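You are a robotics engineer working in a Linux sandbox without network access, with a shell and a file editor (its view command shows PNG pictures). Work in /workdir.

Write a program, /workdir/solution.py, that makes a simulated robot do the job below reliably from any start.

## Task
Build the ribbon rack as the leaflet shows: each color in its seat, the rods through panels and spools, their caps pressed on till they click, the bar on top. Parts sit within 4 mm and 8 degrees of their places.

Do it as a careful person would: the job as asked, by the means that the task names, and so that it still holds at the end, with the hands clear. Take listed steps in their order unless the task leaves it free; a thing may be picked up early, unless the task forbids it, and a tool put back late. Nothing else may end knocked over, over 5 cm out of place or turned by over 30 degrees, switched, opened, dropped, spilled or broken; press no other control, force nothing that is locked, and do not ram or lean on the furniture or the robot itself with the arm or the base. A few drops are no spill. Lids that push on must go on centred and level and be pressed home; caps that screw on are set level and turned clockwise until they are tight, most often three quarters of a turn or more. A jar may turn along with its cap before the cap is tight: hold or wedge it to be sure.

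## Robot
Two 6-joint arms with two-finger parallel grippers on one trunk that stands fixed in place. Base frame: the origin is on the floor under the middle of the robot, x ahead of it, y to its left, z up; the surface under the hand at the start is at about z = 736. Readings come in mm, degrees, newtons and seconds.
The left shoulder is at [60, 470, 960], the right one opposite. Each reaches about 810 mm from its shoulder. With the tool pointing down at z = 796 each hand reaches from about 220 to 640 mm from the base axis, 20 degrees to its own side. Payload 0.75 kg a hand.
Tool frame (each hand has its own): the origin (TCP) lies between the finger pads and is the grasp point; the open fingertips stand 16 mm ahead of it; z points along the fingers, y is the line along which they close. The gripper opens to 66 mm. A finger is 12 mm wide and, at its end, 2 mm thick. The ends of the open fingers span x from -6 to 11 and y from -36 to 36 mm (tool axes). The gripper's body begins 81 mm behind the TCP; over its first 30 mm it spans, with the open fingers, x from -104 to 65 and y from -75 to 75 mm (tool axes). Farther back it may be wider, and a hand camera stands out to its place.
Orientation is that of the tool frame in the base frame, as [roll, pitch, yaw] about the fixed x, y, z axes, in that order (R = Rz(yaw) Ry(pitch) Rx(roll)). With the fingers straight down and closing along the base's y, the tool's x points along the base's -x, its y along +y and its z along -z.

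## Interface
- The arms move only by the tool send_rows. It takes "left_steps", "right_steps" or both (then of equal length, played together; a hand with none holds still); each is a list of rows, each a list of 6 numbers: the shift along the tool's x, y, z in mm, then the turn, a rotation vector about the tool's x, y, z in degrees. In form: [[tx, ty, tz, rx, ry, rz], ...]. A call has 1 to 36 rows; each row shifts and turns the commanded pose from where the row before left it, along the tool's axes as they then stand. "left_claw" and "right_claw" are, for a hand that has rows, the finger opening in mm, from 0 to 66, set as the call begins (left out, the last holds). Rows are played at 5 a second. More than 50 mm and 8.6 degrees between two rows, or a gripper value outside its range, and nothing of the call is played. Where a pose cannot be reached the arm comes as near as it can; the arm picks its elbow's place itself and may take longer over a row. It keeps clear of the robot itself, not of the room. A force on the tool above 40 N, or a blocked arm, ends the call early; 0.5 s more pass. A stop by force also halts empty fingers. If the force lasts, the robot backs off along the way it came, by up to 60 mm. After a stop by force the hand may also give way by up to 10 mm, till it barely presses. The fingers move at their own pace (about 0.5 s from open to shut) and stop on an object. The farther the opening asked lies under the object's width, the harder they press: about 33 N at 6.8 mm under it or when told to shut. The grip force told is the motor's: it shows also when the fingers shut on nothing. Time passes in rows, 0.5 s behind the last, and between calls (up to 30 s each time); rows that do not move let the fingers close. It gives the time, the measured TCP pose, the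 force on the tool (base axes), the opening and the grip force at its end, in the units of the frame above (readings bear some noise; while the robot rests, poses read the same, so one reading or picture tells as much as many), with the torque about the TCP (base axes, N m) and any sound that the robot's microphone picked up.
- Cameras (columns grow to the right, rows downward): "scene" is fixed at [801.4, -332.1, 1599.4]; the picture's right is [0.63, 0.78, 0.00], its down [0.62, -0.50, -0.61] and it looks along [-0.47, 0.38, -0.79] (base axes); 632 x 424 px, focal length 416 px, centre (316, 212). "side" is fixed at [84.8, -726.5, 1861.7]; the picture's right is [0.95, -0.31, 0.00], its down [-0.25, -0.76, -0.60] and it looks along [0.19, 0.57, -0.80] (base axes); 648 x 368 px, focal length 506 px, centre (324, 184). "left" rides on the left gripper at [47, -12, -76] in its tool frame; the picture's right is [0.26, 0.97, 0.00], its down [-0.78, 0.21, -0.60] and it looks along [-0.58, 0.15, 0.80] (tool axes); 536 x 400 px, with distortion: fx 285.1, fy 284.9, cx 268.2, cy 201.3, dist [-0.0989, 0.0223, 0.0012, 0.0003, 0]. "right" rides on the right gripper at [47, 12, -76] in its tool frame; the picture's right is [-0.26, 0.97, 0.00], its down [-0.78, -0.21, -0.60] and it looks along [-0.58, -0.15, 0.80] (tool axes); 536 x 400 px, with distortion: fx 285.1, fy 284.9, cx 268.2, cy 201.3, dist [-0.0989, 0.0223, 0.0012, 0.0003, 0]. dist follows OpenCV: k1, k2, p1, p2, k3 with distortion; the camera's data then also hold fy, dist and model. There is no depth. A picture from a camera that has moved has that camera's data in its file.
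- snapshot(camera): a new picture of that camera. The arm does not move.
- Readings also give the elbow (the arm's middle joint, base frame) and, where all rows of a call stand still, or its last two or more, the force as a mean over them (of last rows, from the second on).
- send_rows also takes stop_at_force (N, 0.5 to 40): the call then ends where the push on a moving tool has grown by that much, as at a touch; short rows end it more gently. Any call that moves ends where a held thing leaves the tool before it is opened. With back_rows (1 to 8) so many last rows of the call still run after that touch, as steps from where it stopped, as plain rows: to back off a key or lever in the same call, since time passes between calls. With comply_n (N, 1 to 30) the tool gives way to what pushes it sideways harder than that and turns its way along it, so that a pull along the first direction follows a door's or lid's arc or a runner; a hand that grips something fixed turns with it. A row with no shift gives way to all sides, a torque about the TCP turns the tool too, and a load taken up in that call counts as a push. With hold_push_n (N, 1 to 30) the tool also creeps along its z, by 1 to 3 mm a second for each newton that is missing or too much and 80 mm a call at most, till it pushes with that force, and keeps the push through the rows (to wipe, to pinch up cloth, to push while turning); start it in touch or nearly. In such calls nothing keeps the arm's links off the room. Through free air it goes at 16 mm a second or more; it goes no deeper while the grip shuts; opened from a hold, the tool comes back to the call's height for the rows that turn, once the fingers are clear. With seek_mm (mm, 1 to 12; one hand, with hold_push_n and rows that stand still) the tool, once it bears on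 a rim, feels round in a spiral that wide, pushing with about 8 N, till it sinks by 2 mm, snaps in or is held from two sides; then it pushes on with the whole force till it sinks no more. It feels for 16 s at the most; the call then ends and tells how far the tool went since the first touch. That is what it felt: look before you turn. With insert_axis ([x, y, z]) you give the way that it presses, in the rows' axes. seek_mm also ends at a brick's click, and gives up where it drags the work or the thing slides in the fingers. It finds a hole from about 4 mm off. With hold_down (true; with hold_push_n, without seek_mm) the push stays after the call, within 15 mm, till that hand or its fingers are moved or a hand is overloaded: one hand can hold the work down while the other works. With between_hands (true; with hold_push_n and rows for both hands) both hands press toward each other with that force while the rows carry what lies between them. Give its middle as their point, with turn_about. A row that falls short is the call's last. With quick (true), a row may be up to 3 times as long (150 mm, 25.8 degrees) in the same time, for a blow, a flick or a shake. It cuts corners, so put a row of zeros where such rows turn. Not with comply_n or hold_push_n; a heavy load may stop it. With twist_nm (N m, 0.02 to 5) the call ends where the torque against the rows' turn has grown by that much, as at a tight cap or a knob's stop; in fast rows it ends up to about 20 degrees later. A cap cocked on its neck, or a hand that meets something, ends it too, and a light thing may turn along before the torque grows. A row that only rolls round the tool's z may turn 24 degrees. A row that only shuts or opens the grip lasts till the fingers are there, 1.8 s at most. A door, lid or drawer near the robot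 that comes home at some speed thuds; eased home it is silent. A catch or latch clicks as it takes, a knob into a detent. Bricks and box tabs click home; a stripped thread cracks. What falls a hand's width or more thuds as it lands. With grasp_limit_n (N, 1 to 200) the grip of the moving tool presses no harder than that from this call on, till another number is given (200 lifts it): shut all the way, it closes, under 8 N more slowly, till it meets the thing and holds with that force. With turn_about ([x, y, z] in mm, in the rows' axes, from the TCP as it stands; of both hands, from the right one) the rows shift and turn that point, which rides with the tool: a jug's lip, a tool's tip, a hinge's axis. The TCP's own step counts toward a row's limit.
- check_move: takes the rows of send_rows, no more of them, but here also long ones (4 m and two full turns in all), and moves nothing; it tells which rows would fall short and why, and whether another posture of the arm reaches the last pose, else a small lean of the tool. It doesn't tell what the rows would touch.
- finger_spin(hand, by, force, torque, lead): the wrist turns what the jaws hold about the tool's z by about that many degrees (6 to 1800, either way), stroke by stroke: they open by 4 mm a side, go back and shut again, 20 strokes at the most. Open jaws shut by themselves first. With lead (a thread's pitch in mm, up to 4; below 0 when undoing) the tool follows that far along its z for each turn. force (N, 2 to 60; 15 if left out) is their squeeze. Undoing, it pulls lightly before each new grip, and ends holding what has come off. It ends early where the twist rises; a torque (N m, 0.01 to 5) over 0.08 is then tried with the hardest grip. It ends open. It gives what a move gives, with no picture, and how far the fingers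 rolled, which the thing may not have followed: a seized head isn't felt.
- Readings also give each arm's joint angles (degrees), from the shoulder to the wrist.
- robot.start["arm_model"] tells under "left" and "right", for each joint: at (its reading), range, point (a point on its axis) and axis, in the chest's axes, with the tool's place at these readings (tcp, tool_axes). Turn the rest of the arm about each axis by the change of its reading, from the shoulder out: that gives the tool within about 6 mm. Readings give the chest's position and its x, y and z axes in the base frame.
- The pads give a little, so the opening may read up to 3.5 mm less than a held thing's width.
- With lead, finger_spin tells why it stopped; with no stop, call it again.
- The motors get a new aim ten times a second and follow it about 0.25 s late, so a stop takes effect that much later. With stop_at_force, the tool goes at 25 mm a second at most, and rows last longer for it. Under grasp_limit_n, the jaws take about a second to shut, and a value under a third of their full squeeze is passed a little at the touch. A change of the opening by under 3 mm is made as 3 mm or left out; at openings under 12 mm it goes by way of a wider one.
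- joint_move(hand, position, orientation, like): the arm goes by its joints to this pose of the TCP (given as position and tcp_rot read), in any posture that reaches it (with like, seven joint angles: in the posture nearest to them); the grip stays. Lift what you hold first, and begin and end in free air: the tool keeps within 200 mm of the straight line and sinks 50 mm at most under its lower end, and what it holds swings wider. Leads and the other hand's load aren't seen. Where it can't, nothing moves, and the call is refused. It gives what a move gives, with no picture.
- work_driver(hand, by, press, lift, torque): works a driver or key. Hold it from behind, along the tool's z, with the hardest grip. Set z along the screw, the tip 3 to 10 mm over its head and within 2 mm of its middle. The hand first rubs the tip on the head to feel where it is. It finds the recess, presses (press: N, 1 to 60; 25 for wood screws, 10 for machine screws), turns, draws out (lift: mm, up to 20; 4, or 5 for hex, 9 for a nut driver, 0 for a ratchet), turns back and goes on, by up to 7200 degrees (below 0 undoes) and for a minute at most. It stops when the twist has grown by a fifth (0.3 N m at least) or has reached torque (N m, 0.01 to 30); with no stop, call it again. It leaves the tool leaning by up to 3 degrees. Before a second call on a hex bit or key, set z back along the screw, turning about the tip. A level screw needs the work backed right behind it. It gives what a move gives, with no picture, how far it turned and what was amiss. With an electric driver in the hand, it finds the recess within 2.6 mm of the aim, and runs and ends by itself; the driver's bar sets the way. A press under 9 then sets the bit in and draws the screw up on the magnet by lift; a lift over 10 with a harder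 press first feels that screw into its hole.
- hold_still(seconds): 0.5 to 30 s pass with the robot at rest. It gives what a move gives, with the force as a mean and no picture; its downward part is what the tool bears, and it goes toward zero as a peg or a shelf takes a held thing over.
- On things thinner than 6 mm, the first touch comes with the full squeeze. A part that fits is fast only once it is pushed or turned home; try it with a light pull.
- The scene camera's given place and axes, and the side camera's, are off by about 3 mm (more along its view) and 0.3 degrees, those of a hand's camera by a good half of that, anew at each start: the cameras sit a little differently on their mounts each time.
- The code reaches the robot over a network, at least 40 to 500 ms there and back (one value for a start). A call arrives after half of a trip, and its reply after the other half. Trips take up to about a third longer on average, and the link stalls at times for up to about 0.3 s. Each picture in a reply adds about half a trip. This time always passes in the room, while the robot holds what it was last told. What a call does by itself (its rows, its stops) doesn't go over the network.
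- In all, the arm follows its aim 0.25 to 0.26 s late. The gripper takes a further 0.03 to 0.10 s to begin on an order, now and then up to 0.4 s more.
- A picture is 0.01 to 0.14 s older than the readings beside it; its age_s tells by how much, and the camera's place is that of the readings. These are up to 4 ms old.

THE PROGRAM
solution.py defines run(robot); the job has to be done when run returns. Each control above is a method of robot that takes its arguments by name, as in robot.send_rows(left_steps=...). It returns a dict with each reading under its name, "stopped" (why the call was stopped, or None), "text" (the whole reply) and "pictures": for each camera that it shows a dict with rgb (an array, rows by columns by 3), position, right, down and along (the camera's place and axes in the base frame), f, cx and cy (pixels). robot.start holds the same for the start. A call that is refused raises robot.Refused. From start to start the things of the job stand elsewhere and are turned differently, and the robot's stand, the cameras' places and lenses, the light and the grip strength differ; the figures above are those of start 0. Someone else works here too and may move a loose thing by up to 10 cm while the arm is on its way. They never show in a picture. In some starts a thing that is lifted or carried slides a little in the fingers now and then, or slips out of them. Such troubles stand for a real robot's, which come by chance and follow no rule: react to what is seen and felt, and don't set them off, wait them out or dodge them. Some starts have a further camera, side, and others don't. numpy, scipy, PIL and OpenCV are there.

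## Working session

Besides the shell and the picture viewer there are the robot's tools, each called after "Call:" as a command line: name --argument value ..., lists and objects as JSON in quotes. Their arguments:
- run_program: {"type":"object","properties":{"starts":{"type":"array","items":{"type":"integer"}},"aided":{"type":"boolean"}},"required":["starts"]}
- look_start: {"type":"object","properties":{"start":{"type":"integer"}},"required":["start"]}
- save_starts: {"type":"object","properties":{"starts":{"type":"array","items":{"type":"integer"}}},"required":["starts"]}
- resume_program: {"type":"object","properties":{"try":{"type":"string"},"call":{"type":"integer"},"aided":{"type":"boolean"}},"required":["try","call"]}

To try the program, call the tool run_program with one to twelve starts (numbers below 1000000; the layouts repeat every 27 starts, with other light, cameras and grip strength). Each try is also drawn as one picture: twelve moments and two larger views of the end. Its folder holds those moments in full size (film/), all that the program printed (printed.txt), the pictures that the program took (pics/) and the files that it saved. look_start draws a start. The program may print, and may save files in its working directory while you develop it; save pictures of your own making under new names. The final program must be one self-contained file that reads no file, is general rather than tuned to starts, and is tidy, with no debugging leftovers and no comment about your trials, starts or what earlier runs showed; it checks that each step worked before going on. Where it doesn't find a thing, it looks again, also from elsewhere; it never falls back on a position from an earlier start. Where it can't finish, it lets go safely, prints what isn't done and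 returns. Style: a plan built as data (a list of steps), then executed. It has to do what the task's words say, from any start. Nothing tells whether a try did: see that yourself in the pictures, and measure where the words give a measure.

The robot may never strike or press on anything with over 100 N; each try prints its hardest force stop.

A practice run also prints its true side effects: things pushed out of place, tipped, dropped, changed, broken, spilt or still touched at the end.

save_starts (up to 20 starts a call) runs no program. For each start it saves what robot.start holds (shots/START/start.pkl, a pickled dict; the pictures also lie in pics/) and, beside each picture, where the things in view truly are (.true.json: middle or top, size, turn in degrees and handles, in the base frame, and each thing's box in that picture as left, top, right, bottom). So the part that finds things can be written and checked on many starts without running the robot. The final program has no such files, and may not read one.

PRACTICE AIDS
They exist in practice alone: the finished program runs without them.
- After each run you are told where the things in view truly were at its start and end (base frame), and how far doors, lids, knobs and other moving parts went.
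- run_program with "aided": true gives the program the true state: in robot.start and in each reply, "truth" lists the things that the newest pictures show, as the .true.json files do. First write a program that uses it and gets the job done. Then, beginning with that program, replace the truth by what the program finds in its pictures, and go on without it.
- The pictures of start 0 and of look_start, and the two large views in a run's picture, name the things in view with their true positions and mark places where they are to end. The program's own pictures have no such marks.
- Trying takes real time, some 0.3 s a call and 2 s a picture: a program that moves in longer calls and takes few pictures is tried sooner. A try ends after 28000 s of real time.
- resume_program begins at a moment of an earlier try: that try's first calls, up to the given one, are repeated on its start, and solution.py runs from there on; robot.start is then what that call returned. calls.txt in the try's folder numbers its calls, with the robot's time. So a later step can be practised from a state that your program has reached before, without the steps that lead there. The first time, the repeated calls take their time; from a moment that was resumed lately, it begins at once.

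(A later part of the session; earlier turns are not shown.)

Call:
run_program --starts '[14,15,17,18,20,25]' --aided true

```text
start 14: the program ran to its end; ended at 1585 s after 702 calls; force stops 0; side effects: none; picture: runs/026_start14/film.png
truly, at the start (base frame, mm): oak rack base middle [452.0, 121.0, 749.0], turned -86.0 degrees; red ribbon spool middle [320.0, 297.0, 762.0], turned -175.0 degrees; orange ribbon spool middle [306.0, -17.0, 762.0], turned -163.0 degrees; yellow ribbon spool middle [312.0, 400.0, 762.0], turned -175.0 degrees; green ribbon spool middle [276.0, 83.0, 762.0], turned -163.0 degrees; blue ribbon spool middle [335.0, -116.0, 762.0], turned -163.0 degrees; purple ribbon spool middle [325.0, 245.0, 762.0], turned -175.0 degrees; pink ribbon spool middle [320.0, -67.0, 762.0], turned -163.0 degrees; teal ribbon spool middle [308.0, 452.0, 762.0], turned -175.0 degrees; brown ribbon spool middle [291.0, 33.0, 762.0], turned -163.0 degrees; black ribbon spool middle [316.0, 349.0, 762.0], turned -175.0 degrees; white end panel middle [515.0, -84.0, 786.0], turned -57.0 degrees; white end panel middle [542.0, -126.0, 786.0], turned -57.0 degrees; wooden rod middle [441.0, 350.0, 753.0], turned -151.0 degrees; wooden rod middle [486.0, 375.0, 753.0], turned -151.0 degrees; oak tie bar middle [576.0, 145.0, 742.0], turned -77.0 degrees
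truly, at the end (base frame, mm): oak rack base middle [452.0, 120.0, 749.0], turned -86.0 degrees; red ribbon spool middle [320.0, 297.0, 763.0], turned -174.0 degrees; orange ribbon spool middle [305.0, -17.0, 763.0], turned -163.0 degrees; yellow ribbon spool middle [312.0, 401.0, 763.0], turned -174.0 degrees; green ribbon spool middle [276.0, 83.0, 763.0], turned -163.0 degrees; blue ribbon spool middle [335.0, -116.0, 763.0], turned -163.0 degrees; purple ribbon spool middle [483.0, 175.0, 775.0], turned -176.0 degrees; pink ribbon spool middle [486.0, 150.0, 775.0], turned 5.0 degrees; teal ribbon spool middle [482.0, 276.0, 755.0], turned -120.0 degrees; brown ribbon spool middle [490.0, 97.0, 774.0], turned 4.0 degrees; black ribbon spool middle [316.0, 349.0, 763.0], turned -174.0 degrees; white end panel middle [446.0, 196.0, 786.0], turned -86.0 degrees; white end panel middle [457.0, 45.0, 786.0], turned -86.0 degrees; wooden rod middle [444.0, 386.0, 753.0], turned 19.0 degrees; wooden rod middle [495.0, 362.0, 762.0], turned 177.0 degrees; oak tie bar middle [572.0, 138.0, 739.0], turned -104.0 degrees
Trouble with the purple spool: dropped for a test
Trouble with the purple spool: something holds the left hand up
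Trouble with the pink spool: dropped for a test
Trouble with the teal spool: dropped for a test
Trouble with the teal spool: cannot find the teal spool
Trouble with the teal spool: cannot find the teal spool
Trouble with the teal spool: cannot find the teal spool
FAILED the teal spool is not in its place after 4 attempts
Trouble with the brown spool: dropped for a test
Trouble with the first rod: the cradle is not where it was
Trouble with the first rod: dropped for a test
Trouble with the first rod: the first rod is not between the fingers
Trouble with the first rod: the first rod is not between the fingers
FAILED the first rod is not in its place after 4 attempts
Trouble with the first cap: dropped for a test
Trouble with the first cap: the first cap is out of reach
Trouble with the first cap: the first cap is out of reach
Trouble with the first cap: the first cap is out of reach
FAILED the first cap is not in its place after 4 attempts
Trouble with the bar: dropped for a test
Trouble with the bar: the bar is not between the fingers
Trouble with the bar: the bar is not between the fingers
Trouble with the bar: the bar is not between the fingers
FAILED the bar is not in its place after 4 attempts

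start 15: the program ran to its end; ended at 1410 s after 741 calls; force stops 3, the hardest at 42 N; side effects: none; picture: runs/026_start15/film.png
truly, at the start (base frame, mm): oak rack base middle [470.0, 35.0, 748.0], turned -90.0 degrees; red ribbon spool middle [272.0, 145.0, 761.0], turned -169.0 degrees; orange ribbon spool middle [339.0, -134.0, 761.0], turned -173.0 degrees; yellow ribbon spool middle [253.0, 247.0, 761.0], turned -169.0 degrees; green ribbon spool middle [327.0, -30.0, 761.0], turned -173.0 degrees; blue ribbon spool middle [351.0, -237.0, 761.0], turned -173.0 degrees; purple ribbon spool middle [282.0, 93.0, 761.0], turned -169.0 degrees; pink ribbon spool middle [345.0, -185.0, 761.0], turned -173.0 degrees; teal ribbon spool middle [243.0, 298.0, 761.0], turned -169.0 degrees; brown ribbon spool middle [333.0, -82.0, 761.0], turned -173.0 degrees; black ribbon spool middle [262.0, 196.0, 761.0], turned -169.0 degrees; white end panel middle [535.0, -152.0, 784.0], turned -84.0 degrees; white end panel middle [540.0, -201.0, 784.0], turned -84.0 degrees; wooden rod middle [437.0, 283.0, 752.0], turned -163.0 degrees; wooden rod middle [487.0, 298.0, 752.0], turned -163.0 degrees; oak tie bar middle [364.0, 308.0, 741.0], turned 102.0 degrees
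truly, at the end (base frame, mm): oak rack base middle [471.0, 35.0, 748.0], turned -90.0 degrees; red ribbon spool middle [273.0, 144.0, 761.0], turned -169.0 degrees; orange ribbon spool middle [339.0, -136.0, 761.0], turned -173.0 degrees; yellow ribbon spool middle [253.0, 246.0, 761.0], turned -169.0 degrees; green ribbon spool middle [327.0, -33.0, 761.0], turned -173.0 degrees; blue ribbon spool middle [352.0, -240.0, 761.0], turned -173.0 degrees; purple ribbon spool middle [506.0, 87.0, 773.0], turned 0.0 degrees; pink ribbon spool middle [441.0, -135.0, 743.0], turned 87.0 degrees; teal ribbon spool middle [507.0, 17.0, 774.0], turned 118.0 degrees; brown ribbon spool middle [506.0, -80.0, 754.0], turned 4.0 degrees; black ribbon spool middle [263.0, 195.0, 761.0], turned -169.0 degrees; white end panel middle [470.0, 107.0, 785.0], turned -90.0 degrees; white end panel middle [471.0, -40.0, 784.0], turned -90.0 degrees; wooden rod middle [438.0, 283.0, 752.0], turned -163.0 degrees; wooden rod middle [497.0, 274.0, 756.0], turned 161.0 degrees; oak tie bar middle [463.0, 173.0, 797.0], turned 85.0 degrees
Trouble with the purple spool: dropped for a test
Trouble with the pink spool: dropped for a test
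Trouble with the pink spool: the pink spool is out of reach
Trouble with the pink spool: the pink spool is out of reach
Trouble with the pink spool: the pink spool is out of reach
FAILED the pink spool is not in its place after 4 attempts
Trouble with the teal spool: dropped for a test
Trouble with the teal spool: cannot find the teal spool
Trouble with the teal spool: cannot find the teal spool
Trouble with the teal spool: cannot find the teal spool
FAILED the teal spool is not in its place after 4 attempts
Trouble with the brown spool: dropped for a test
Trouble with the brown spool: something holds the left hand up
Trouble with the brown spool: something holds the left hand up
Trouble with the brown spool: something holds the left hand up
FAILED the brown spool is not in its place after 4 attempts
Trouble with the first rod: dropped for a test
Trouble with the first rod: cannot find the first rod
Trouble with the first rod: the first rod is out of reach
Trouble with the first rod: the first rod is out of reach
FAILED the first rod is not in its place after 4 attempts
Trouble with the first cap: a move was cut short: stopped in row 14 (left hand): the force on the tool passed its limit at 42 N (the readings are from after the stop); the commanded pose is now the measured one
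Trouble with the first cap: a move was cut short: stopped in row 6 (left hand): the force on the tool passed its limit at 40 N (the readings are from after the stop); the commanded pose is now the measured one
Trouble with the first cap: a move was cut short: stopped in row 7 (left hand): the force on the tool passed its limit at 40 N (the readings are from after the stop); the commanded pose is now the measured one
Trouble with the first cap: a move was cut short: stopped in row 7 (left hand): the arm was blocked (hand on something outside); the commanded pose is now the measured one
FAILED the first cap is not in its place after 4 attempts
Trouble with the bar: dropped for a test
Trouble with the bar: cannot find the bar
Trouble with the bar: cannot find the bar
Trouble with the bar: cannot find the bar
FAILED the bar is not in its place after 4 attempts

start 17: the program ran to its end; ended at 1948 s after 891 calls; force stops 0; side effects: none; picture: runs/026_start17/film.png
truly, at the start (base frame, mm): oak rack base middle [454.0, 90.0, 749.0], turned -81.0 degrees; red ribbon spool middle [306.0, 261.0, 762.0], turned -175.0 degrees; orange ribbon spool middle [325.0, -123.0, 762.0], turned -173.0 degrees; yellow ribbon spool middle [298.0, 365.0, 762.0], turned -175.0 degrees; green ribbon spool middle [313.0, -20.0, 762.0], turned -173.0 degrees; blue ribbon spool middle [337.0, -226.0, 762.0], turned -173.0 degrees; purple ribbon spool middle [310.0, 209.0, 762.0], turned -175.0 degrees; pink ribbon spool middle [331.0, -175.0, 762.0], turned -173.0 degrees; teal ribbon spool middle [294.0, 417.0, 762.0], turned -175.0 degrees; brown ribbon spool middle [319.0, -71.0, 762.0], turned -173.0 degrees; black ribbon spool middle [302.0, 313.0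, 762.0], turned -175.0 degrees; white end panel middle [533.0, -70.0, 786.0], turned -80.0 degrees; white end panel middle [542.0, -119.0, 786.0], turned -80.0 degrees; wooden rod middle [486.0, 341.0, 753.0], turned -158.0 degrees; wooden rod middle [534.0, 361.0, 753.0], turned -158.0 degrees; oak tie bar middle [575.0, 135.0, 742.0], turned 88.0 degrees
truly, at the end (base frame, mm): oak rack base middle [454.0, 90.0, 749.0], turned -81.0 degrees; red ribbon spool middle [306.0, 261.0, 763.0], turned -175.0 degrees; orange ribbon spool middle [325.0, -124.0, 762.0], turned -174.0 degrees; yellow ribbon spool middle [298.0, 365.0, 763.0], turned -175.0 degrees; green ribbon spool middle [313.0, -20.0, 763.0], turned -173.0 degrees; blue ribbon spool middle [337.0, -227.0, 763.0], turned -173.0 degrees; purple ribbon spool middle [357.0, 178.0, 756.0], turned -160.0 degrees; pink ribbon spool middle [486.0, 122.0, 775.0], turned 9.0 degrees; teal ribbon spool middle [595.0, 109.0, 757.0], turned 4.0 degrees; brown ribbon spool middle [324.0, -88.0, 758.0], turned 66.0 degrees; black ribbon spool middle [302.0, 313.0, 763.0], turned -175.0 degrees; white end panel middle [442.0, 164.0, 786.0], turned -82.0 degrees; white end panel middle [467.0, 16.0, 786.0], turned -81.0 degrees; wooden rod middle [489.0, 100.0, 774.0], turned -171.0 degrees; wooden rod middle [514.0, 340.0, 759.0], turned -162.0 degrees; oak tie bar middle [537.0, 112.0, 742.0], turned 99.0 degrees
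Trouble with the purple spool: dropped for a test
Trouble with the purple spool: the purple spool is out of reach
Trouble with the purple spool: the purple spool is out of reach
Trouble with the purple spool: the purple spool is out of reach
FAILED the purple spool is not in its place after 4 attempts
Trouble with the pink spool: dropped for a test
Trouble with the pink spool: something is in the left hand's way
Trouble with the teal spool: dropped for a test
Trouble with the teal spool: cannot find the teal spool
Trouble with the teal spool: cannot find the teal spool
Trouble with the teal spool: cannot find the teal spool
FAILED the teal spool is not in its place after 4 attempts
Trouble with the brown spool: dropped for a test
Trouble with the brown spool: cannot find the brown spool
Trouble with the brown spool: cannot find the brown spool
Trouble with the brown spool: cannot find the brown spool
FAILED the brown spool is not in its place after 4 attempts
Trouble with the first rod: dropped for a test
Trouble with the first rod: cannot find the first rod
Trouble with the first rod: a move was cut short: stopped in row 35 (left hand): the held thing left the tool; the commanded pose is now the measured one
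Trouble with the first cap: dropped for a test
Trouble with the first cap: the first cap is out of reach
Trouble with the first cap: the first cap is out of reach
Trouble with the first cap: the first cap is out of reach
FAILED the first cap is not in its place after 4 attempts
Trouble with the bar: dropped for a test
Trouble with the bar: the bar is out of reach
Trouble with the bar: the bar is out of reach
Trouble with the bar: the bar is out of reach
FAILED the bar is not in its place after 4 attempts

start 18: the program ran to its end; ended at 1680 s after 769 calls; force stops 4, the hardest at 49 N; side effects: none; picture: runs/026_start18/film.png
truly, at the start (base frame, mm): oak rack base middle [458.0, 93.0, 752.0], turned -81.0 degrees; red ribbon spool middle [293.0, 147.0, 765.0], turned 179.0 degrees; orange ribbon spool middle [331.0, -66.0, 765.0], turned -176.0 degrees; yellow ribbon spool middle [294.0, 251.0, 765.0], turned 179.0 degrees; green ribbon spool middle [324.0, 38.0, 765.0], turned -176.0 degrees; blue ribbon spool middle [339.0, -169.0, 765.0], turned -176.0 degrees; purple ribbon spool middle [292.0, 95.0, 765.0], turned 179.0 degrees; pink ribbon spool middle [335.0, -117.0, 765.0], turned -176.0 degrees; teal ribbon spool middle [295.0, 303.0, 765.0], turned 179.0 degrees; brown ribbon spool middle [328.0, -14.0, 765.0], turned -176.0 degrees; black ribbon spool middle [294.0, 199.0, 765.0], turned 179.0 degrees; white end panel middle [465.0, -116.0, 789.0], turned -96.0 degrees; white end panel middle [460.0, -166.0, 789.0], turned -96.0 degrees; wooden rod middle [480.0, 355.0, 756.0], turned -173.0 degrees; wooden rod middle [531.0, 362.0, 756.0], turned -173.0 degrees; oak tie bar middle [580.0, -33.0, 745.0], turned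 -89.0 degrees
truly, at the end (base frame, mm): oak rack base middle [470.0, 58.0, 752.0], turned -87.0 degrees; red ribbon spool middle [293.0, 147.0, 766.0], turned -160.0 degrees; orange ribbon spool middle [331.0, -66.0, 766.0], turned 4.0 degrees; yellow ribbon spool middle [294.0, 251.0, 766.0], turned -168.0 degrees; green ribbon spool middle [324.0, 38.0, 766.0], turned -174.0 degrees; blue ribbon spool middle [339.0, -169.0, 766.0], turned -176.0 degrees; purple ribbon spool middle [504.0, 112.0, 778.0], turned -179.0 degrees; pink ribbon spool middle [505.0, 87.0, 778.0], turned -177.0 degrees; teal ribbon spool middle [499.0, 4.0, 786.0], turned -42.0 degrees; brown ribbon spool middle [329.0, -29.0, 761.0], turned 84.0 degrees; black ribbon spool middle [294.0, 199.0, 766.0], turned -165.0 degrees; white end panel middle [467.0, 134.0, 789.0], turned -87.0 degrees; white end panel middle [474.0, -21.0, 789.0], turned -87.0 degrees; wooden rod middle [491.0, 361.0, 762.0], turned 10.0 degrees; wooden rod middle [525.0, 346.0, 762.0], turned -169.0 degrees; oak tie bar middle [629.0, 7.0, 745.0], turned -87.0 degrees
Trouble with the purple spool: dropped for a test
Trouble with the pink spool: dropped for a test
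Trouble with the teal spool: dropped for a test
Trouble with the teal spool: cannot find the teal spool
Trouble with the teal spool: cannot find the teal spool
Trouble with the teal spool: cannot find the teal spool
FAILED the teal spool is not in its place after 4 attempts
Trouble with the brown spool: dropped for a test
Trouble with the brown spool: cannot find the brown spool
Trouble with the brown spool: cannot find the brown spool
Trouble with the brown spool: cannot find the brown spool
FAILED the brown spool is not in its place after 4 attempts
Trouble with the first rod: dropped for a test
Trouble with the first rod: the first rod does not go in
Trouble with the first rod: the first rod has slid in the fingers
Trouble with the first rod: the first rod has slid in the fingers
FAILED the first rod is not in its place after 4 attempts
Trouble with the first cap: a move was cut short: stopped in row 16 (left hand): the force on the tool passed its limit at 41 N (the readings are from after the stop); the commanded pose is now the measured one
Trouble with the first cap: a move was cut short: stopped in row 5 (left hand): the force on the tool passed its limit at 44 N (the readings are from after the stop); the commanded pose is now the measured one
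Trouble with the first cap: a move was cut short: stopped in row 6 (left hand): the force on the tool passed its limit at 48 N (the readings are from after the stop); the commanded pose is now the measured one
Trouble with the first cap: a move was cut short: stopped in row 6 (left hand): the force on the tool passed its limit at 49 N (the readings are from after the stop); the commanded pose is now the measured one
FAILED the first cap is not in its place after 4 attempts
Trouble with the bar: dropped for a test
Trouble with the bar: the bar is out of reach
Trouble with the bar: the bar is out of reach
Trouble with the bar: the bar is out of reach
FAILED the bar is not in its place after 4 attempts

start 20: the program ran to its end; ended at 1416 s after 694 calls; force stops 4, the hardest at 46 N; side effects: none; picture: runs/026_start20/film.png
truly, at the start (base frame, mm): oak rack base middle [424.0, 30.0, 763.0], turned -88.0 degrees; red ribbon spool middle [280.0, 168.0, 776.0], turned -177.0 degrees; orange ribbon spool middle [312.0, -249.0, 776.0], turned -173.0 degrees; yellow ribbon spool middle [274.0, 272.0, 776.0], turned -177.0 degrees; green ribbon spool middle [299.0, -146.0, 776.0], turned -173.0 degrees; blue ribbon spool middle [325.0, -353.0, 776.0], turned -173.0 degrees; purple ribbon spool middle [283.0, 116.0, 776.0], turned -177.0 degrees; pink ribbon spool middle [318.0, -301.0, 776.0], turned -173.0 degrees; teal ribbon spool middle [271.0, 324.0, 776.0], turned -177.0 degrees; brown ribbon spool middle [305.0, -198.0, 776.0], turned -173.0 degrees; black ribbon spool middle [277.0, 220.0, 776.0], turned -177.0 degrees; white end panel middle [483.0, -126.0, 799.0], turned -83.0 degrees; white end panel middle [489.0, -175.0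, 799.0], turned -83.0 degrees; wooden rod middle [496.0, 266.0, 767.0], turned -179.0 degrees; wooden rod middle [548.0, 267.0, 767.0], turned -179.0 degrees; oak tie bar middle [606.0, -26.0, 756.0], turned -84.0 degrees
truly, at the end (base frame, mm): oak rack base middle [424.0, 30.0, 763.0], turned -88.0 degrees; red ribbon spool middle [280.0, 168.0, 776.0], turned -176.0 degrees; orange ribbon spool middle [311.0, -249.0, 776.0], turned -173.0 degrees; yellow ribbon spool middle [274.0, 272.0, 776.0], turned -176.0 degrees; green ribbon spool middle [298.0, -146.0, 776.0], turned 7.0 degrees; blue ribbon spool middle [325.0, -353.0, 776.0], turned -173.0 degrees; purple ribbon spool middle [282.0, 131.0, 772.0], turned -88.0 degrees; pink ribbon spool middle [459.0, 58.0, 788.0], turned -178.0 degrees; teal ribbon spool middle [462.0, 13.0, 789.0], turned 92.0 degrees; brown ribbon spool middle [452.0, -93.0, 769.0], turned -66.0 degrees; black ribbon spool middle [277.0, 220.0, 776.0], turned -176.0 degrees; white end panel middle [421.0, 106.0, 799.0], turned -88.0 degrees; white end panel middle [427.0, -45.0, 799.0], turned -88.0 degrees; wooden rod middle [496.0, 266.0, 767.0], turned -179.0 degrees; wooden rod middle [526.0, 255.0, 773.0], turned -178.0 degrees; oak tie bar middle [606.0, -26.0, 756.0], turned -84.0 degrees
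Trouble with the purple spool: dropped for a test
Trouble with the purple spool: the purple spool is out of reach
Trouble with the purple spool: the purple spool is out of reach
Trouble with the purple spool: the purple spool is out of reach
FAILED the purple spool is not in its place after 4 attempts
Trouble with the pink spool: dropped for a test
Trouble with the teal spool: dropped for a test
Trouble with the teal spool: cannot find the teal spool
Trouble with the teal spool: cannot find the teal spool
Trouble with the teal spool: cannot find the teal spool
FAILED the teal spool is not in its place after 4 attempts
Trouble with the brown spool: dropped for a test
Trouble with the brown spool: something holds the right hand up
Trouble with the brown spool: something holds the right hand up
Trouble with the brown spool: something holds the right hand up
FAILED the brown spool is not in its place after 4 attempts
Trouble with the first rod: dropped for a test
Trouble with the first rod: cannot find the first rod
Trouble with the first rod: cannot find the first rod
Trouble with the first rod: cannot find the first rod
FAILED the first rod is not in its place after 4 attempts
Trouble with the first cap: a move was cut short: stopped in row 13 (left hand): the force on the tool passed its limit at 46 N (the readings are from after the stop); the commanded pose is now the measured one
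Trouble with the first cap: a move was cut short: stopped in row 5 (left hand): the force on the tool passed its limit at 44 N (the readings are from after the stop); the commanded pose is now the measured one
Trouble with the first cap: a move was cut short: stopped in row 6 (left hand): the force on the tool passed its limit at 41 N (the readings are from after the stop); the commanded pose is now the measured one
Trouble with the first cap: a move was cut short: stopped in row 7 (left hand): the force on the tool passed its limit at 40 N (the readings are from after the stop); the commanded pose is now the measured one
FAILED the first cap is not in its place after 4 attempts
Trouble with the bar: something holds the right hand up
Trouble with the bar: something holds the right hand up
Trouble with the bar: something holds the right hand up
Trouble with the bar: something holds the right hand up
FAILED the bar is not in its place after 4 attempts

start 25: the program ran to its end; ended at 1262 s after 640 calls; force stops 4, the hardest at 50 N; side effects: none; picture: runs/026_start25/film.png
truly, at the start (base frame, mm): oak rack base middle [440.0, 20.0, 756.0], turned -99.0 degrees; red ribbon spool middle [358.0, 224.0, 769.0], turned -175.0 degrees; orange ribbon spool middle [322.0, -252.0, 769.0], turned 179.0 degrees; yellow ribbon spool middle [350.0, 328.0, 769.0], turned -175.0 degrees; green ribbon spool middle [323.0, -148.0, 769.0], turned 179.0 degrees; blue ribbon spool middle [321.0, -356.0, 769.0], turned 179.0 degrees; purple ribbon spool middle [363.0, 172.0, 769.0], turned -175.0 degrees; pink ribbon spool middle [321.0, -304.0, 769.0], turned 179.0 degrees; teal ribbon spool middle [346.0, 380.0, 769.0], turned -175.0 degrees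; brown ribbon spool middle [323.0, -200.0, 769.0], turned 179.0 degrees; black ribbon spool middle [354.0, 276.0, 769.0], turned -175.0 degrees; white end panel middle [455.0, -152.0, 793.0], turned -80.0 degrees; white end panel middle [464.0, -202.0, 793.0], turned -80.0 degrees; wooden rod middle [492.0, 299.0, 760.0], turned -166.0 degrees; wooden rod middle [543.0, 312.0, 760.0], turned -166.0 degrees; oak tie bar middle [612.0, -73.0, 749.0], turned 102.0 degrees
truly, at the end (base frame, mm): oak rack base middle [440.0, 21.0, 756.0], turned -99.0 degrees; red ribbon spool middle [358.0, 224.0, 769.0], turned -174.0 degrees; orange ribbon spool middle [322.0, -252.0, 770.0], turned 179.0 degrees; yellow ribbon spool middle [350.0, 328.0, 770.0], turned 4.0 degrees; green ribbon spool middle [323.0, -148.0, 770.0], turned 179.0 degrees; blue ribbon spool middle [321.0, -356.0, 770.0], turned 179.0 degrees; purple ribbon spool middle [360.0, 190.0, 765.0], turned -56.0 degrees; pink ribbon spool middle [397.0, -276.0, 756.0], turned 89.0 degrees; teal ribbon spool middle [472.0, -3.0, 782.0], turned 84.0 degrees; brown ribbon spool middle [456.0, -98.0, 762.0], turned 76.0 degrees; black ribbon spool middle [354.0, 276.0, 770.0], turned 4.0 degrees; white end panel middle [451.0, 95.0, 793.0], turned -99.0 degrees; white end panel middle [427.0, -54.0, 793.0], turned -98.0 degrees; wooden rod middle [492.0, 299.0, 760.0], turned -166.0 degrees; wooden rod middle [530.0, 267.0, 765.0], turned -150.0 degrees; oak tie bar middle [594.0, -77.0, 746.0], turned 103.0 degrees
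rple spool is out of reach
FAILED the purple spool is not in its place after 4 attempts
Trouble with the pink spool: dropped for a test
Trouble with the pink spool: the pink spool is out of reach
Trouble with the pink spool: the pink spool is out of reach
Trouble with the pink spool: the pink spool is out of reach
FAILED the pink spool is not in its place after 4 attempts
Trouble with the teal spool: dropped for a test
Trouble with the teal spool: cannot find the teal spool
Trouble with the teal spool: cannot find the teal spool
Trouble with the teal spool: cannot find the teal spool
FAILED the teal spool is not in its place after 4 attempts
Trouble with the brown spool: dropped for a test
Trouble with the brown spool: something holds the right hand up
Trouble with the brown spool: something holds the right hand up
Trouble with the brown spool: something holds the right hand up
FAILED the brown spool is not in its place after 4 attempts
Trouble with the first panel: the base is not where it was
Trouble with the first rod: dropped for a test
Trouble with the first rod: the first rod is not between the fingers
Trouble with the first rod: the first rod is not between the fingers
Trouble with the first rod: the first rod is not between the fingers
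FAILED the first rod is not in its place after 4 attempts
Trouble with the first cap: a move was cut short: stopped in row 14 (left hand): the force on the tool passed its limit at 40 N (the readings are from after the stop); the commanded pose is now the measured one
Trouble with the first cap: a move was cut short: stopped in row 5 (left hand): the force on the tool passed its limit at 50 N (the readings are from after the stop); the commanded pose is now the measured one
Trouble with the first cap: a move was cut short: stopped in row 6 (left hand): the force on the tool passed its limit at 40 N (the readings are from after the stop); the commanded pose is now the measured one
Trouble with the first cap: a move was cut short: stopped in row 6 (left hand): the force on the tool passed its limit at 44 N (the readings are from after the stop); the commanded pose is now the measured one
FAILED the first cap is not in its place after 4 attempts
Trouble with the bar: something holds the right hand up
Trouble with the bar: something holds the right hand up
Trouble with the bar: something holds the right hand up
Trouble with the bar: something is in the right hand's way
FAILED the bar is not in its place after 4 attempts
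```

```bash
cd /workdir/dev && ls -la . src && wc -l src/*.py && cat mk.sh && cat wrap.py
```

```text
.:
total 384
drwxr-xr-x 7 agent agent 4096 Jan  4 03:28 .
drwxr-xr-x 9 agent agent 4096 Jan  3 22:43 ..
-rw-r--r-- 1 agent agent  781 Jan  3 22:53 a5.py
-rw-r--r-- 1 agent agent  652 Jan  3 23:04 a6.py
-rw-r--r-- 1 agent agent 1862 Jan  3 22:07 armfit.py
-rw-r--r-- 1 agent agent 4397 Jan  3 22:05 ba.py
-rw-r--r-- 1 agent agent 5574 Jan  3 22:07 ba_state.pkl
-rw-r--r-- 1 agent agent 4334 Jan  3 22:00 cams82.pkl
-rw-r--r-- 1 agent agent 1974 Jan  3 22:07 dims.json
-rw-r--r-- 1 agent agent 1131 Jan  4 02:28 e1.py
-rw-r--r-- 1 agent agent 7824 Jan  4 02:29 e2.py
-rw-r--r-- 1 agent agent 1101 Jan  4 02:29 e3.py
-rw-r--r-- 1 agent agent 6087 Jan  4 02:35 e4.py
-rw-r--r-- 1 agent agent  424 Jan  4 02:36 e5.py
-rw-r--r-- 1 agent agent 3852 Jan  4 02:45 e6.py
-rw-r--r-- 1 agent agent 1599 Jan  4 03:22 e7.py
-rw-r--r-- 1 agent agent 4158 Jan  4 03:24 e8.py
-rw-r--r-- 1 agent agent 2068 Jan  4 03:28 e9.py
-rw-r--r-- 1 agent agent 1627 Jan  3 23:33 edges.py
-rw-r--r-- 1 agent agent  237 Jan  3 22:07 fing.json
-rw-r--r-- 1 agent agent 3146 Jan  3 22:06 fing.py
-rw-r--r-- 1 agent agent  311 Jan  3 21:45 kin.py
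-rw-r--r-- 1 agent agent 1764 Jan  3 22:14 kp.py
-rw-r--r-- 1 agent agent 1969 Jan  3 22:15 kp2.py
-rw-r--r-- 1 agent agent 2524 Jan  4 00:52 lib.py
-rw-r--r-- 1 agent agent 1189 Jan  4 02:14 lk.py
-rw-r--r-- 1 agent agent 1296 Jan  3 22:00 meas0.py
-rwxr-xr-x 1 agent agent  378 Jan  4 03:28 mk.sh
-rw-r--r-- 1 agent agent 2173 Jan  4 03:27 o1.txt
-rw-r--r-- 1 agent agent  881 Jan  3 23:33 o2.py
-rw-r--r-- 1 agent agent 2041 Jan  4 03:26 o2.txt
-rw-r--r-- 1 agent agent  278 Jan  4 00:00 o3.py
-rw-r--r-- 1 agent agent 1731 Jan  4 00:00 o4.py
-rw-r--r-- 1 agent agent  599 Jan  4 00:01 o5.py
-rw-r--r-- 1 agent agent 1118 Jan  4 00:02 o6.py
-rw-r--r-- 1 agent agent 5077 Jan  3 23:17 old_choose_handover.py
-rw-r--r-- 1 agent agent 5558 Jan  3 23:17 old_reach_handover.py
-rw-r--r-- 1 agent agent 6294 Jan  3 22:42 old_skills.py
-rw-r--r-- 1 agent agent 1568 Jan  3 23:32 ortho.py
-rw-r--r-- 1 agent agent 5875 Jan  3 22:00 pm.py
drwxr-xr-x 2 agent agent 4096 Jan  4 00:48 src
drwxr-xr-x 2 agent agent 4096 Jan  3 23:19 src_bak3
drwxr-xr-x 2 agent agent 4096 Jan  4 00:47 src_bak4
drwxr-xr-x 2 agent agent 4096 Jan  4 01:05 src_bak5
drwxr-xr-x 2 agent agent 4096 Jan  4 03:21 src_bak6
-rw-r--r-- 1 agent agent  337 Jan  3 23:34 sub.py
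-rw-r--r-- 1 agent agent  175 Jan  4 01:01 t_aw.py
-rw-r--r-- 1 agent agent 1048 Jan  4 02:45 t_bare.py
-rw-r--r-- 1 agent agent  447 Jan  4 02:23 t_cap.py
-rw-r--r-- 1 agent agent 1445 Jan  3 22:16 t_col.py
-rw-r--r-- 1 agent agent  932 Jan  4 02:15 t_colour.py
-rw-r--r-- 1 agent agent 1178 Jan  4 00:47 t_dim.py
-rw-r--r-- 1 agent agent  990 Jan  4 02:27 t_entry.py
-rw-r--r-- 1 agent agent  969 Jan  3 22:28 t_find.py
-rw-r--r-- 1 agent agent 1043 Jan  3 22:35 t_find2.py
-rw-r--r-- 1 agent agent 1684 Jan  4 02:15 t_fit.py
-rw-r--r-- 1 agent agent 1214 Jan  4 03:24 t_held.py
-rw-r--r-- 1 agent agent  399 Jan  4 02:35 t_hp.py
-rw-r--r-- 1 agent agent  382 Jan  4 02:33 t_hp2.py
-rw-r--r-- 1 agent agent  287 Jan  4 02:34 t_hp3.py
-rw-r--r-- 1 agent agent  895 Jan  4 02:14 t_judge.py
-rw-r--r-- 1 agent agent 1380 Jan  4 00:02 t_lo.py
-rw-r--r-- 1 agent agent  544 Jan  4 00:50 t_mask.py
-rw-r--r-- 1 agent agent  949 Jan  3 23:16 t_p2.py
-rw-r--r-- 1 agent agent 1143 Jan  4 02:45 t_plan.py
-rw-r--r-- 1 agent agent 1044 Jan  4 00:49 t_rod.py
-rw-r--r-- 1 agent agent  691 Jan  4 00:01 t_s4.py
-rw-r--r-- 1 agent agent  267 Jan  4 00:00 t_sc.py
-rw-r--r-- 1 agent agent 1286 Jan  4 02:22 t_search.py
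-rw-r--r-- 1 agent agent  752 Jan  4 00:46 t_side.py
-rw-r--r-- 1 agent agent 1290 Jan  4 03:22 t_slide.py
-rw-r--r-- 1 agent agent  975 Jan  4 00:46 t_sq.py
-rw-r--r-- 1 agent agent  741 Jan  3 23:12 t_top.py
-rw-r--r-- 1 agent agent  270 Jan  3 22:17 t_v.py
-rw-r--r-- 1 agent agent  583 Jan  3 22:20 t_v2.py
-rw-r--r-- 1 agent agent 2267 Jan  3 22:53 util.py
-rw-r--r-- 1 agent agent 4079 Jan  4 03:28 wrap.py
-rw-r--r-- 1 agent agent 1534 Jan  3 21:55 x1.py
-rw-r--r-- 1 agent agent 2293 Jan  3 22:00 x2.py
-rw-r--r-- 1 agent agent 1141 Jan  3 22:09 x3.py
-rw-r--r-- 1 agent agent 1002 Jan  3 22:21 x4.py
-rw-r--r-- 1 agent agent 1270 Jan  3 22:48 x5.py
-rw-r--r-- 1 agent agent 1559 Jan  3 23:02 x6.py
-rw-r--r-- 1 agent agent 4187 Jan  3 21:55 x_common.py
-rw-r--r-- 1 agent agent 1092 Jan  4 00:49 zm.py

src:
total 136
drwxr-xr-x 2 agent agent  4096 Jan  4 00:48 .
drwxr-xr-x 7 agent agent  4096 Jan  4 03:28 ..
-rw-r--r-- 1 agent agent  2330 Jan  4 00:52 00_head.py
-rw-r--r-- 1 agent agent  3527 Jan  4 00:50 10_solids.py
-rw-r--r-- 1 agent agent  6205 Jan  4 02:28 20_kit.py
-rw-r--r-- 1 agent agent 10098 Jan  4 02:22 30_picture.py
-rw-r--r-- 1 agent agent  2802 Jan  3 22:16 40_kin.py
-rw-r--r-- 1 agent agent  7431 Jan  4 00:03 50_world.py
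-rw-r--r-- 1 agent agent 14235 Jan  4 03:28 60_sight.py
-rw-r--r-- 1 agent agent  4692 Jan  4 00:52 70_drive.py
-rw-r--r-- 1 agent agent  5288 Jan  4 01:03 72_reach.py
-rw-r--r-- 1 agent agent  4763 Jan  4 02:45 75_body.py
-rw-r--r-- 1 agent agent 12017 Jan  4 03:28 80_moves.py
-rw-r--r-- 1 agent agent  8336 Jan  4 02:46 82_choose.py
-rw-r--r-- 1 agent agent 16737 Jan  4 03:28 85_build.py
-rw-r--r-- 1 agent agent  1752 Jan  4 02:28 90_plan.py
    90 src/00_head.py
    75 src/10_solids.py
   132 src/20_kit.py
   183 src/30_picture.py
    55 src/40_kin.py
   159 src/50_world.py
   241 src/60_sight.py
    84 src/70_drive.py
    86 src/72_reach.py
    85 src/75_body.py
   198 src/80_moves.py
   139 src/82_choose.py
   313 src/85_build.py
    45 src/90_plan.py
  1885 total
#!/bin/bash
# mk.sh LAST [RESUME] [SKIP]
cd /workdir/dev; (cat src/*.py wrap.py; echo "LAST=${1:-99}; RESUME='${2:+/workdir/runs/$2}'; SKIP=[${3}]; DROPS={${4}}; GO_ON=bool(DROPS); ATTEMPTS=4 if GO_ON else ATTEMPTS") > ../solution.py; python -m py_compile ../solution.py
[ -n "$2" ] && python -c "import pickle;print('call',pickle.load(open('/workdir/runs/$2','rb'))[1])"; true


# ======================= development wrapper =======================
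import pickle, time, os, json, traceback, zlib
np.set_printoptions(precision=2, suppress=True, linewidth=220)
class _Proxy:
    def __init__(s, robot): s.r = robot; s.n = 0; s.start = robot.start; s.Refused = robot.Refused; s.truth = robot.start.get('truth')
    def __getattr__(s, k):
        f = getattr(s.r, k)
        def g(**a):
            s.n += 1; out = f(**a)
            if out.get('truth'): s.truth = out['truth']
            if k == 'snapshot': s.pic = out['pictures'][a['camera']]
            else:
                extra = {x: out[x] for x in out if 'sound' in x or 'heard' in x}
                if out['stopped'] or extra or 'reach' in out['text']: note('REPLY', out['stopped'], extra, [l for l in out['text'].split('\n') if not l.startswith(('left', 'right', 'chest', 't:', 'truth'))])
            return out
        return g
_LOG = open('log.txt', 'w'); _P = [None]; _T0 = time.time()
def note(*a):
    f = lambda x: ('%.2f' % x) if isinstance(x, (float, np.floating)) else '(' + ' '.join(map(f, x)) + ')' if isinstance(x, tuple) else str(x)
    print('[%d]' % (_P[0].n if _P[0] else 0), *map(f, a), file=_LOG, flush=True)
_snap = Body.snapshot
def _snapshot(self, camera):
    s = _snap(self, camera); os.makedirs('looks', exist_ok=True)
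    d = dict(self.robot.pic); d['rgb'] = cv2.imencode('.png', np.asarray(d['rgb']))[1]
    open('looks/%04d.pkl' % self.robot.n, 'wb').write(zlib.compress(pickle.dumps((camera, d, vars(self.world), self.robot.truth)), 1))
    return s
Body.snapshot = _snapshot
_follow = Body.follow
def _f(self, hand, waypoints, pace, *a, **k):
    for n in self.world.things(hand):
        if pace == FAST and n in DROPS:
            path = paced(hand, [self.world.joints[hand], *waypoints], 3); _follow(self, hand, list(path[:2 + int(len(path) * DROPS.pop(n) * (0.6 + 0.8 * (self.reply['t'] * 1.37 % 1)))]), pace)
            note('DROP', n, self.world.pose(n)[:3, 3]); self.set_claw(hand, self.world.opening[hand] + 8); self.set_claw(hand, 0); raise Trouble('dropped for a test')
    q0 = self.world.joints[hand]; r = _follow(self, hand, waypoints, pace, *a, **k); q = self.world.joints[hand]
    note('  mv', hand[0], self.world.pose(hand)[:3, 3].round(1), 'dq', (waypoints[-1] - q0) / DEG, 'short', (waypoints[-1] - q) / DEG, 'F', self.reply[hand + '_ft_force'], 'w', self.world.opening[hand])
    return r
Body.follow = _f
def run(robot):
    P = _P[0] = _Proxy(robot); first = 0
    if RESUME:
        first, P.n, w, d, rest = pickle.load(open(RESUME, 'rb'))
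        b = Builder.__new__(Builder); vars(b).update(rest); b.robot = P; b.world = World(); vars(b.world).update(w); b.drives = {}
        for h in HANDS: b.drives[h] = Drive.__new__(Drive); vars(b.drives[h]).update(d[h])
        b._read(robot.start)
    else: b = Builder(P)
    i = -1
    try:
        for i, (action, *details) in enumerate(PLAN):
            if i < first or i in SKIP: continue
            pickle.dump((i, P.n, vars(b.world), {h: vars(b.drives[h]) for h in HANDS}, {k: v for k, v in vars(b).items() if k not in ('robot', 'world', 'drives', 'reply')}), open('ck%02d.pkl' % i, 'wb'))
            if i > LAST: break
            note('STEP', i, action, details[:1], 'real %.0f' % (time.time() - _T0), 't', b.reply['t'])
            try: b.carry_out(action, *details)
            except Trouble as e:
                if not GO_ON: raise
                note('FAILED', e); print('FAILED', e); b.world.put(details[0], 'table', shift(0, 2000), SEATED)
        else:
            pickle.dump((i + 1, P.n, vars(b.world), {h: vars(b.drives[h]) for h in HANDS}, {k: v for k, v in vars(b).items() if k not in ('robot', 'world', 'drives', 'reply')}), open('ck%02d.pkl' % (i + 1), 'wb'))
    except Exception:
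        note(traceback.format_exc()); print('step', i, traceback.format_exc().strip().split('\n')[-1][:200])
    if LAST > 50:
        try: b.stand_clear()
        except Exception: note(traceback.format_exc()); print('stand_clear failed')
    note('END real %.0f' % (time.time() - _T0))
```

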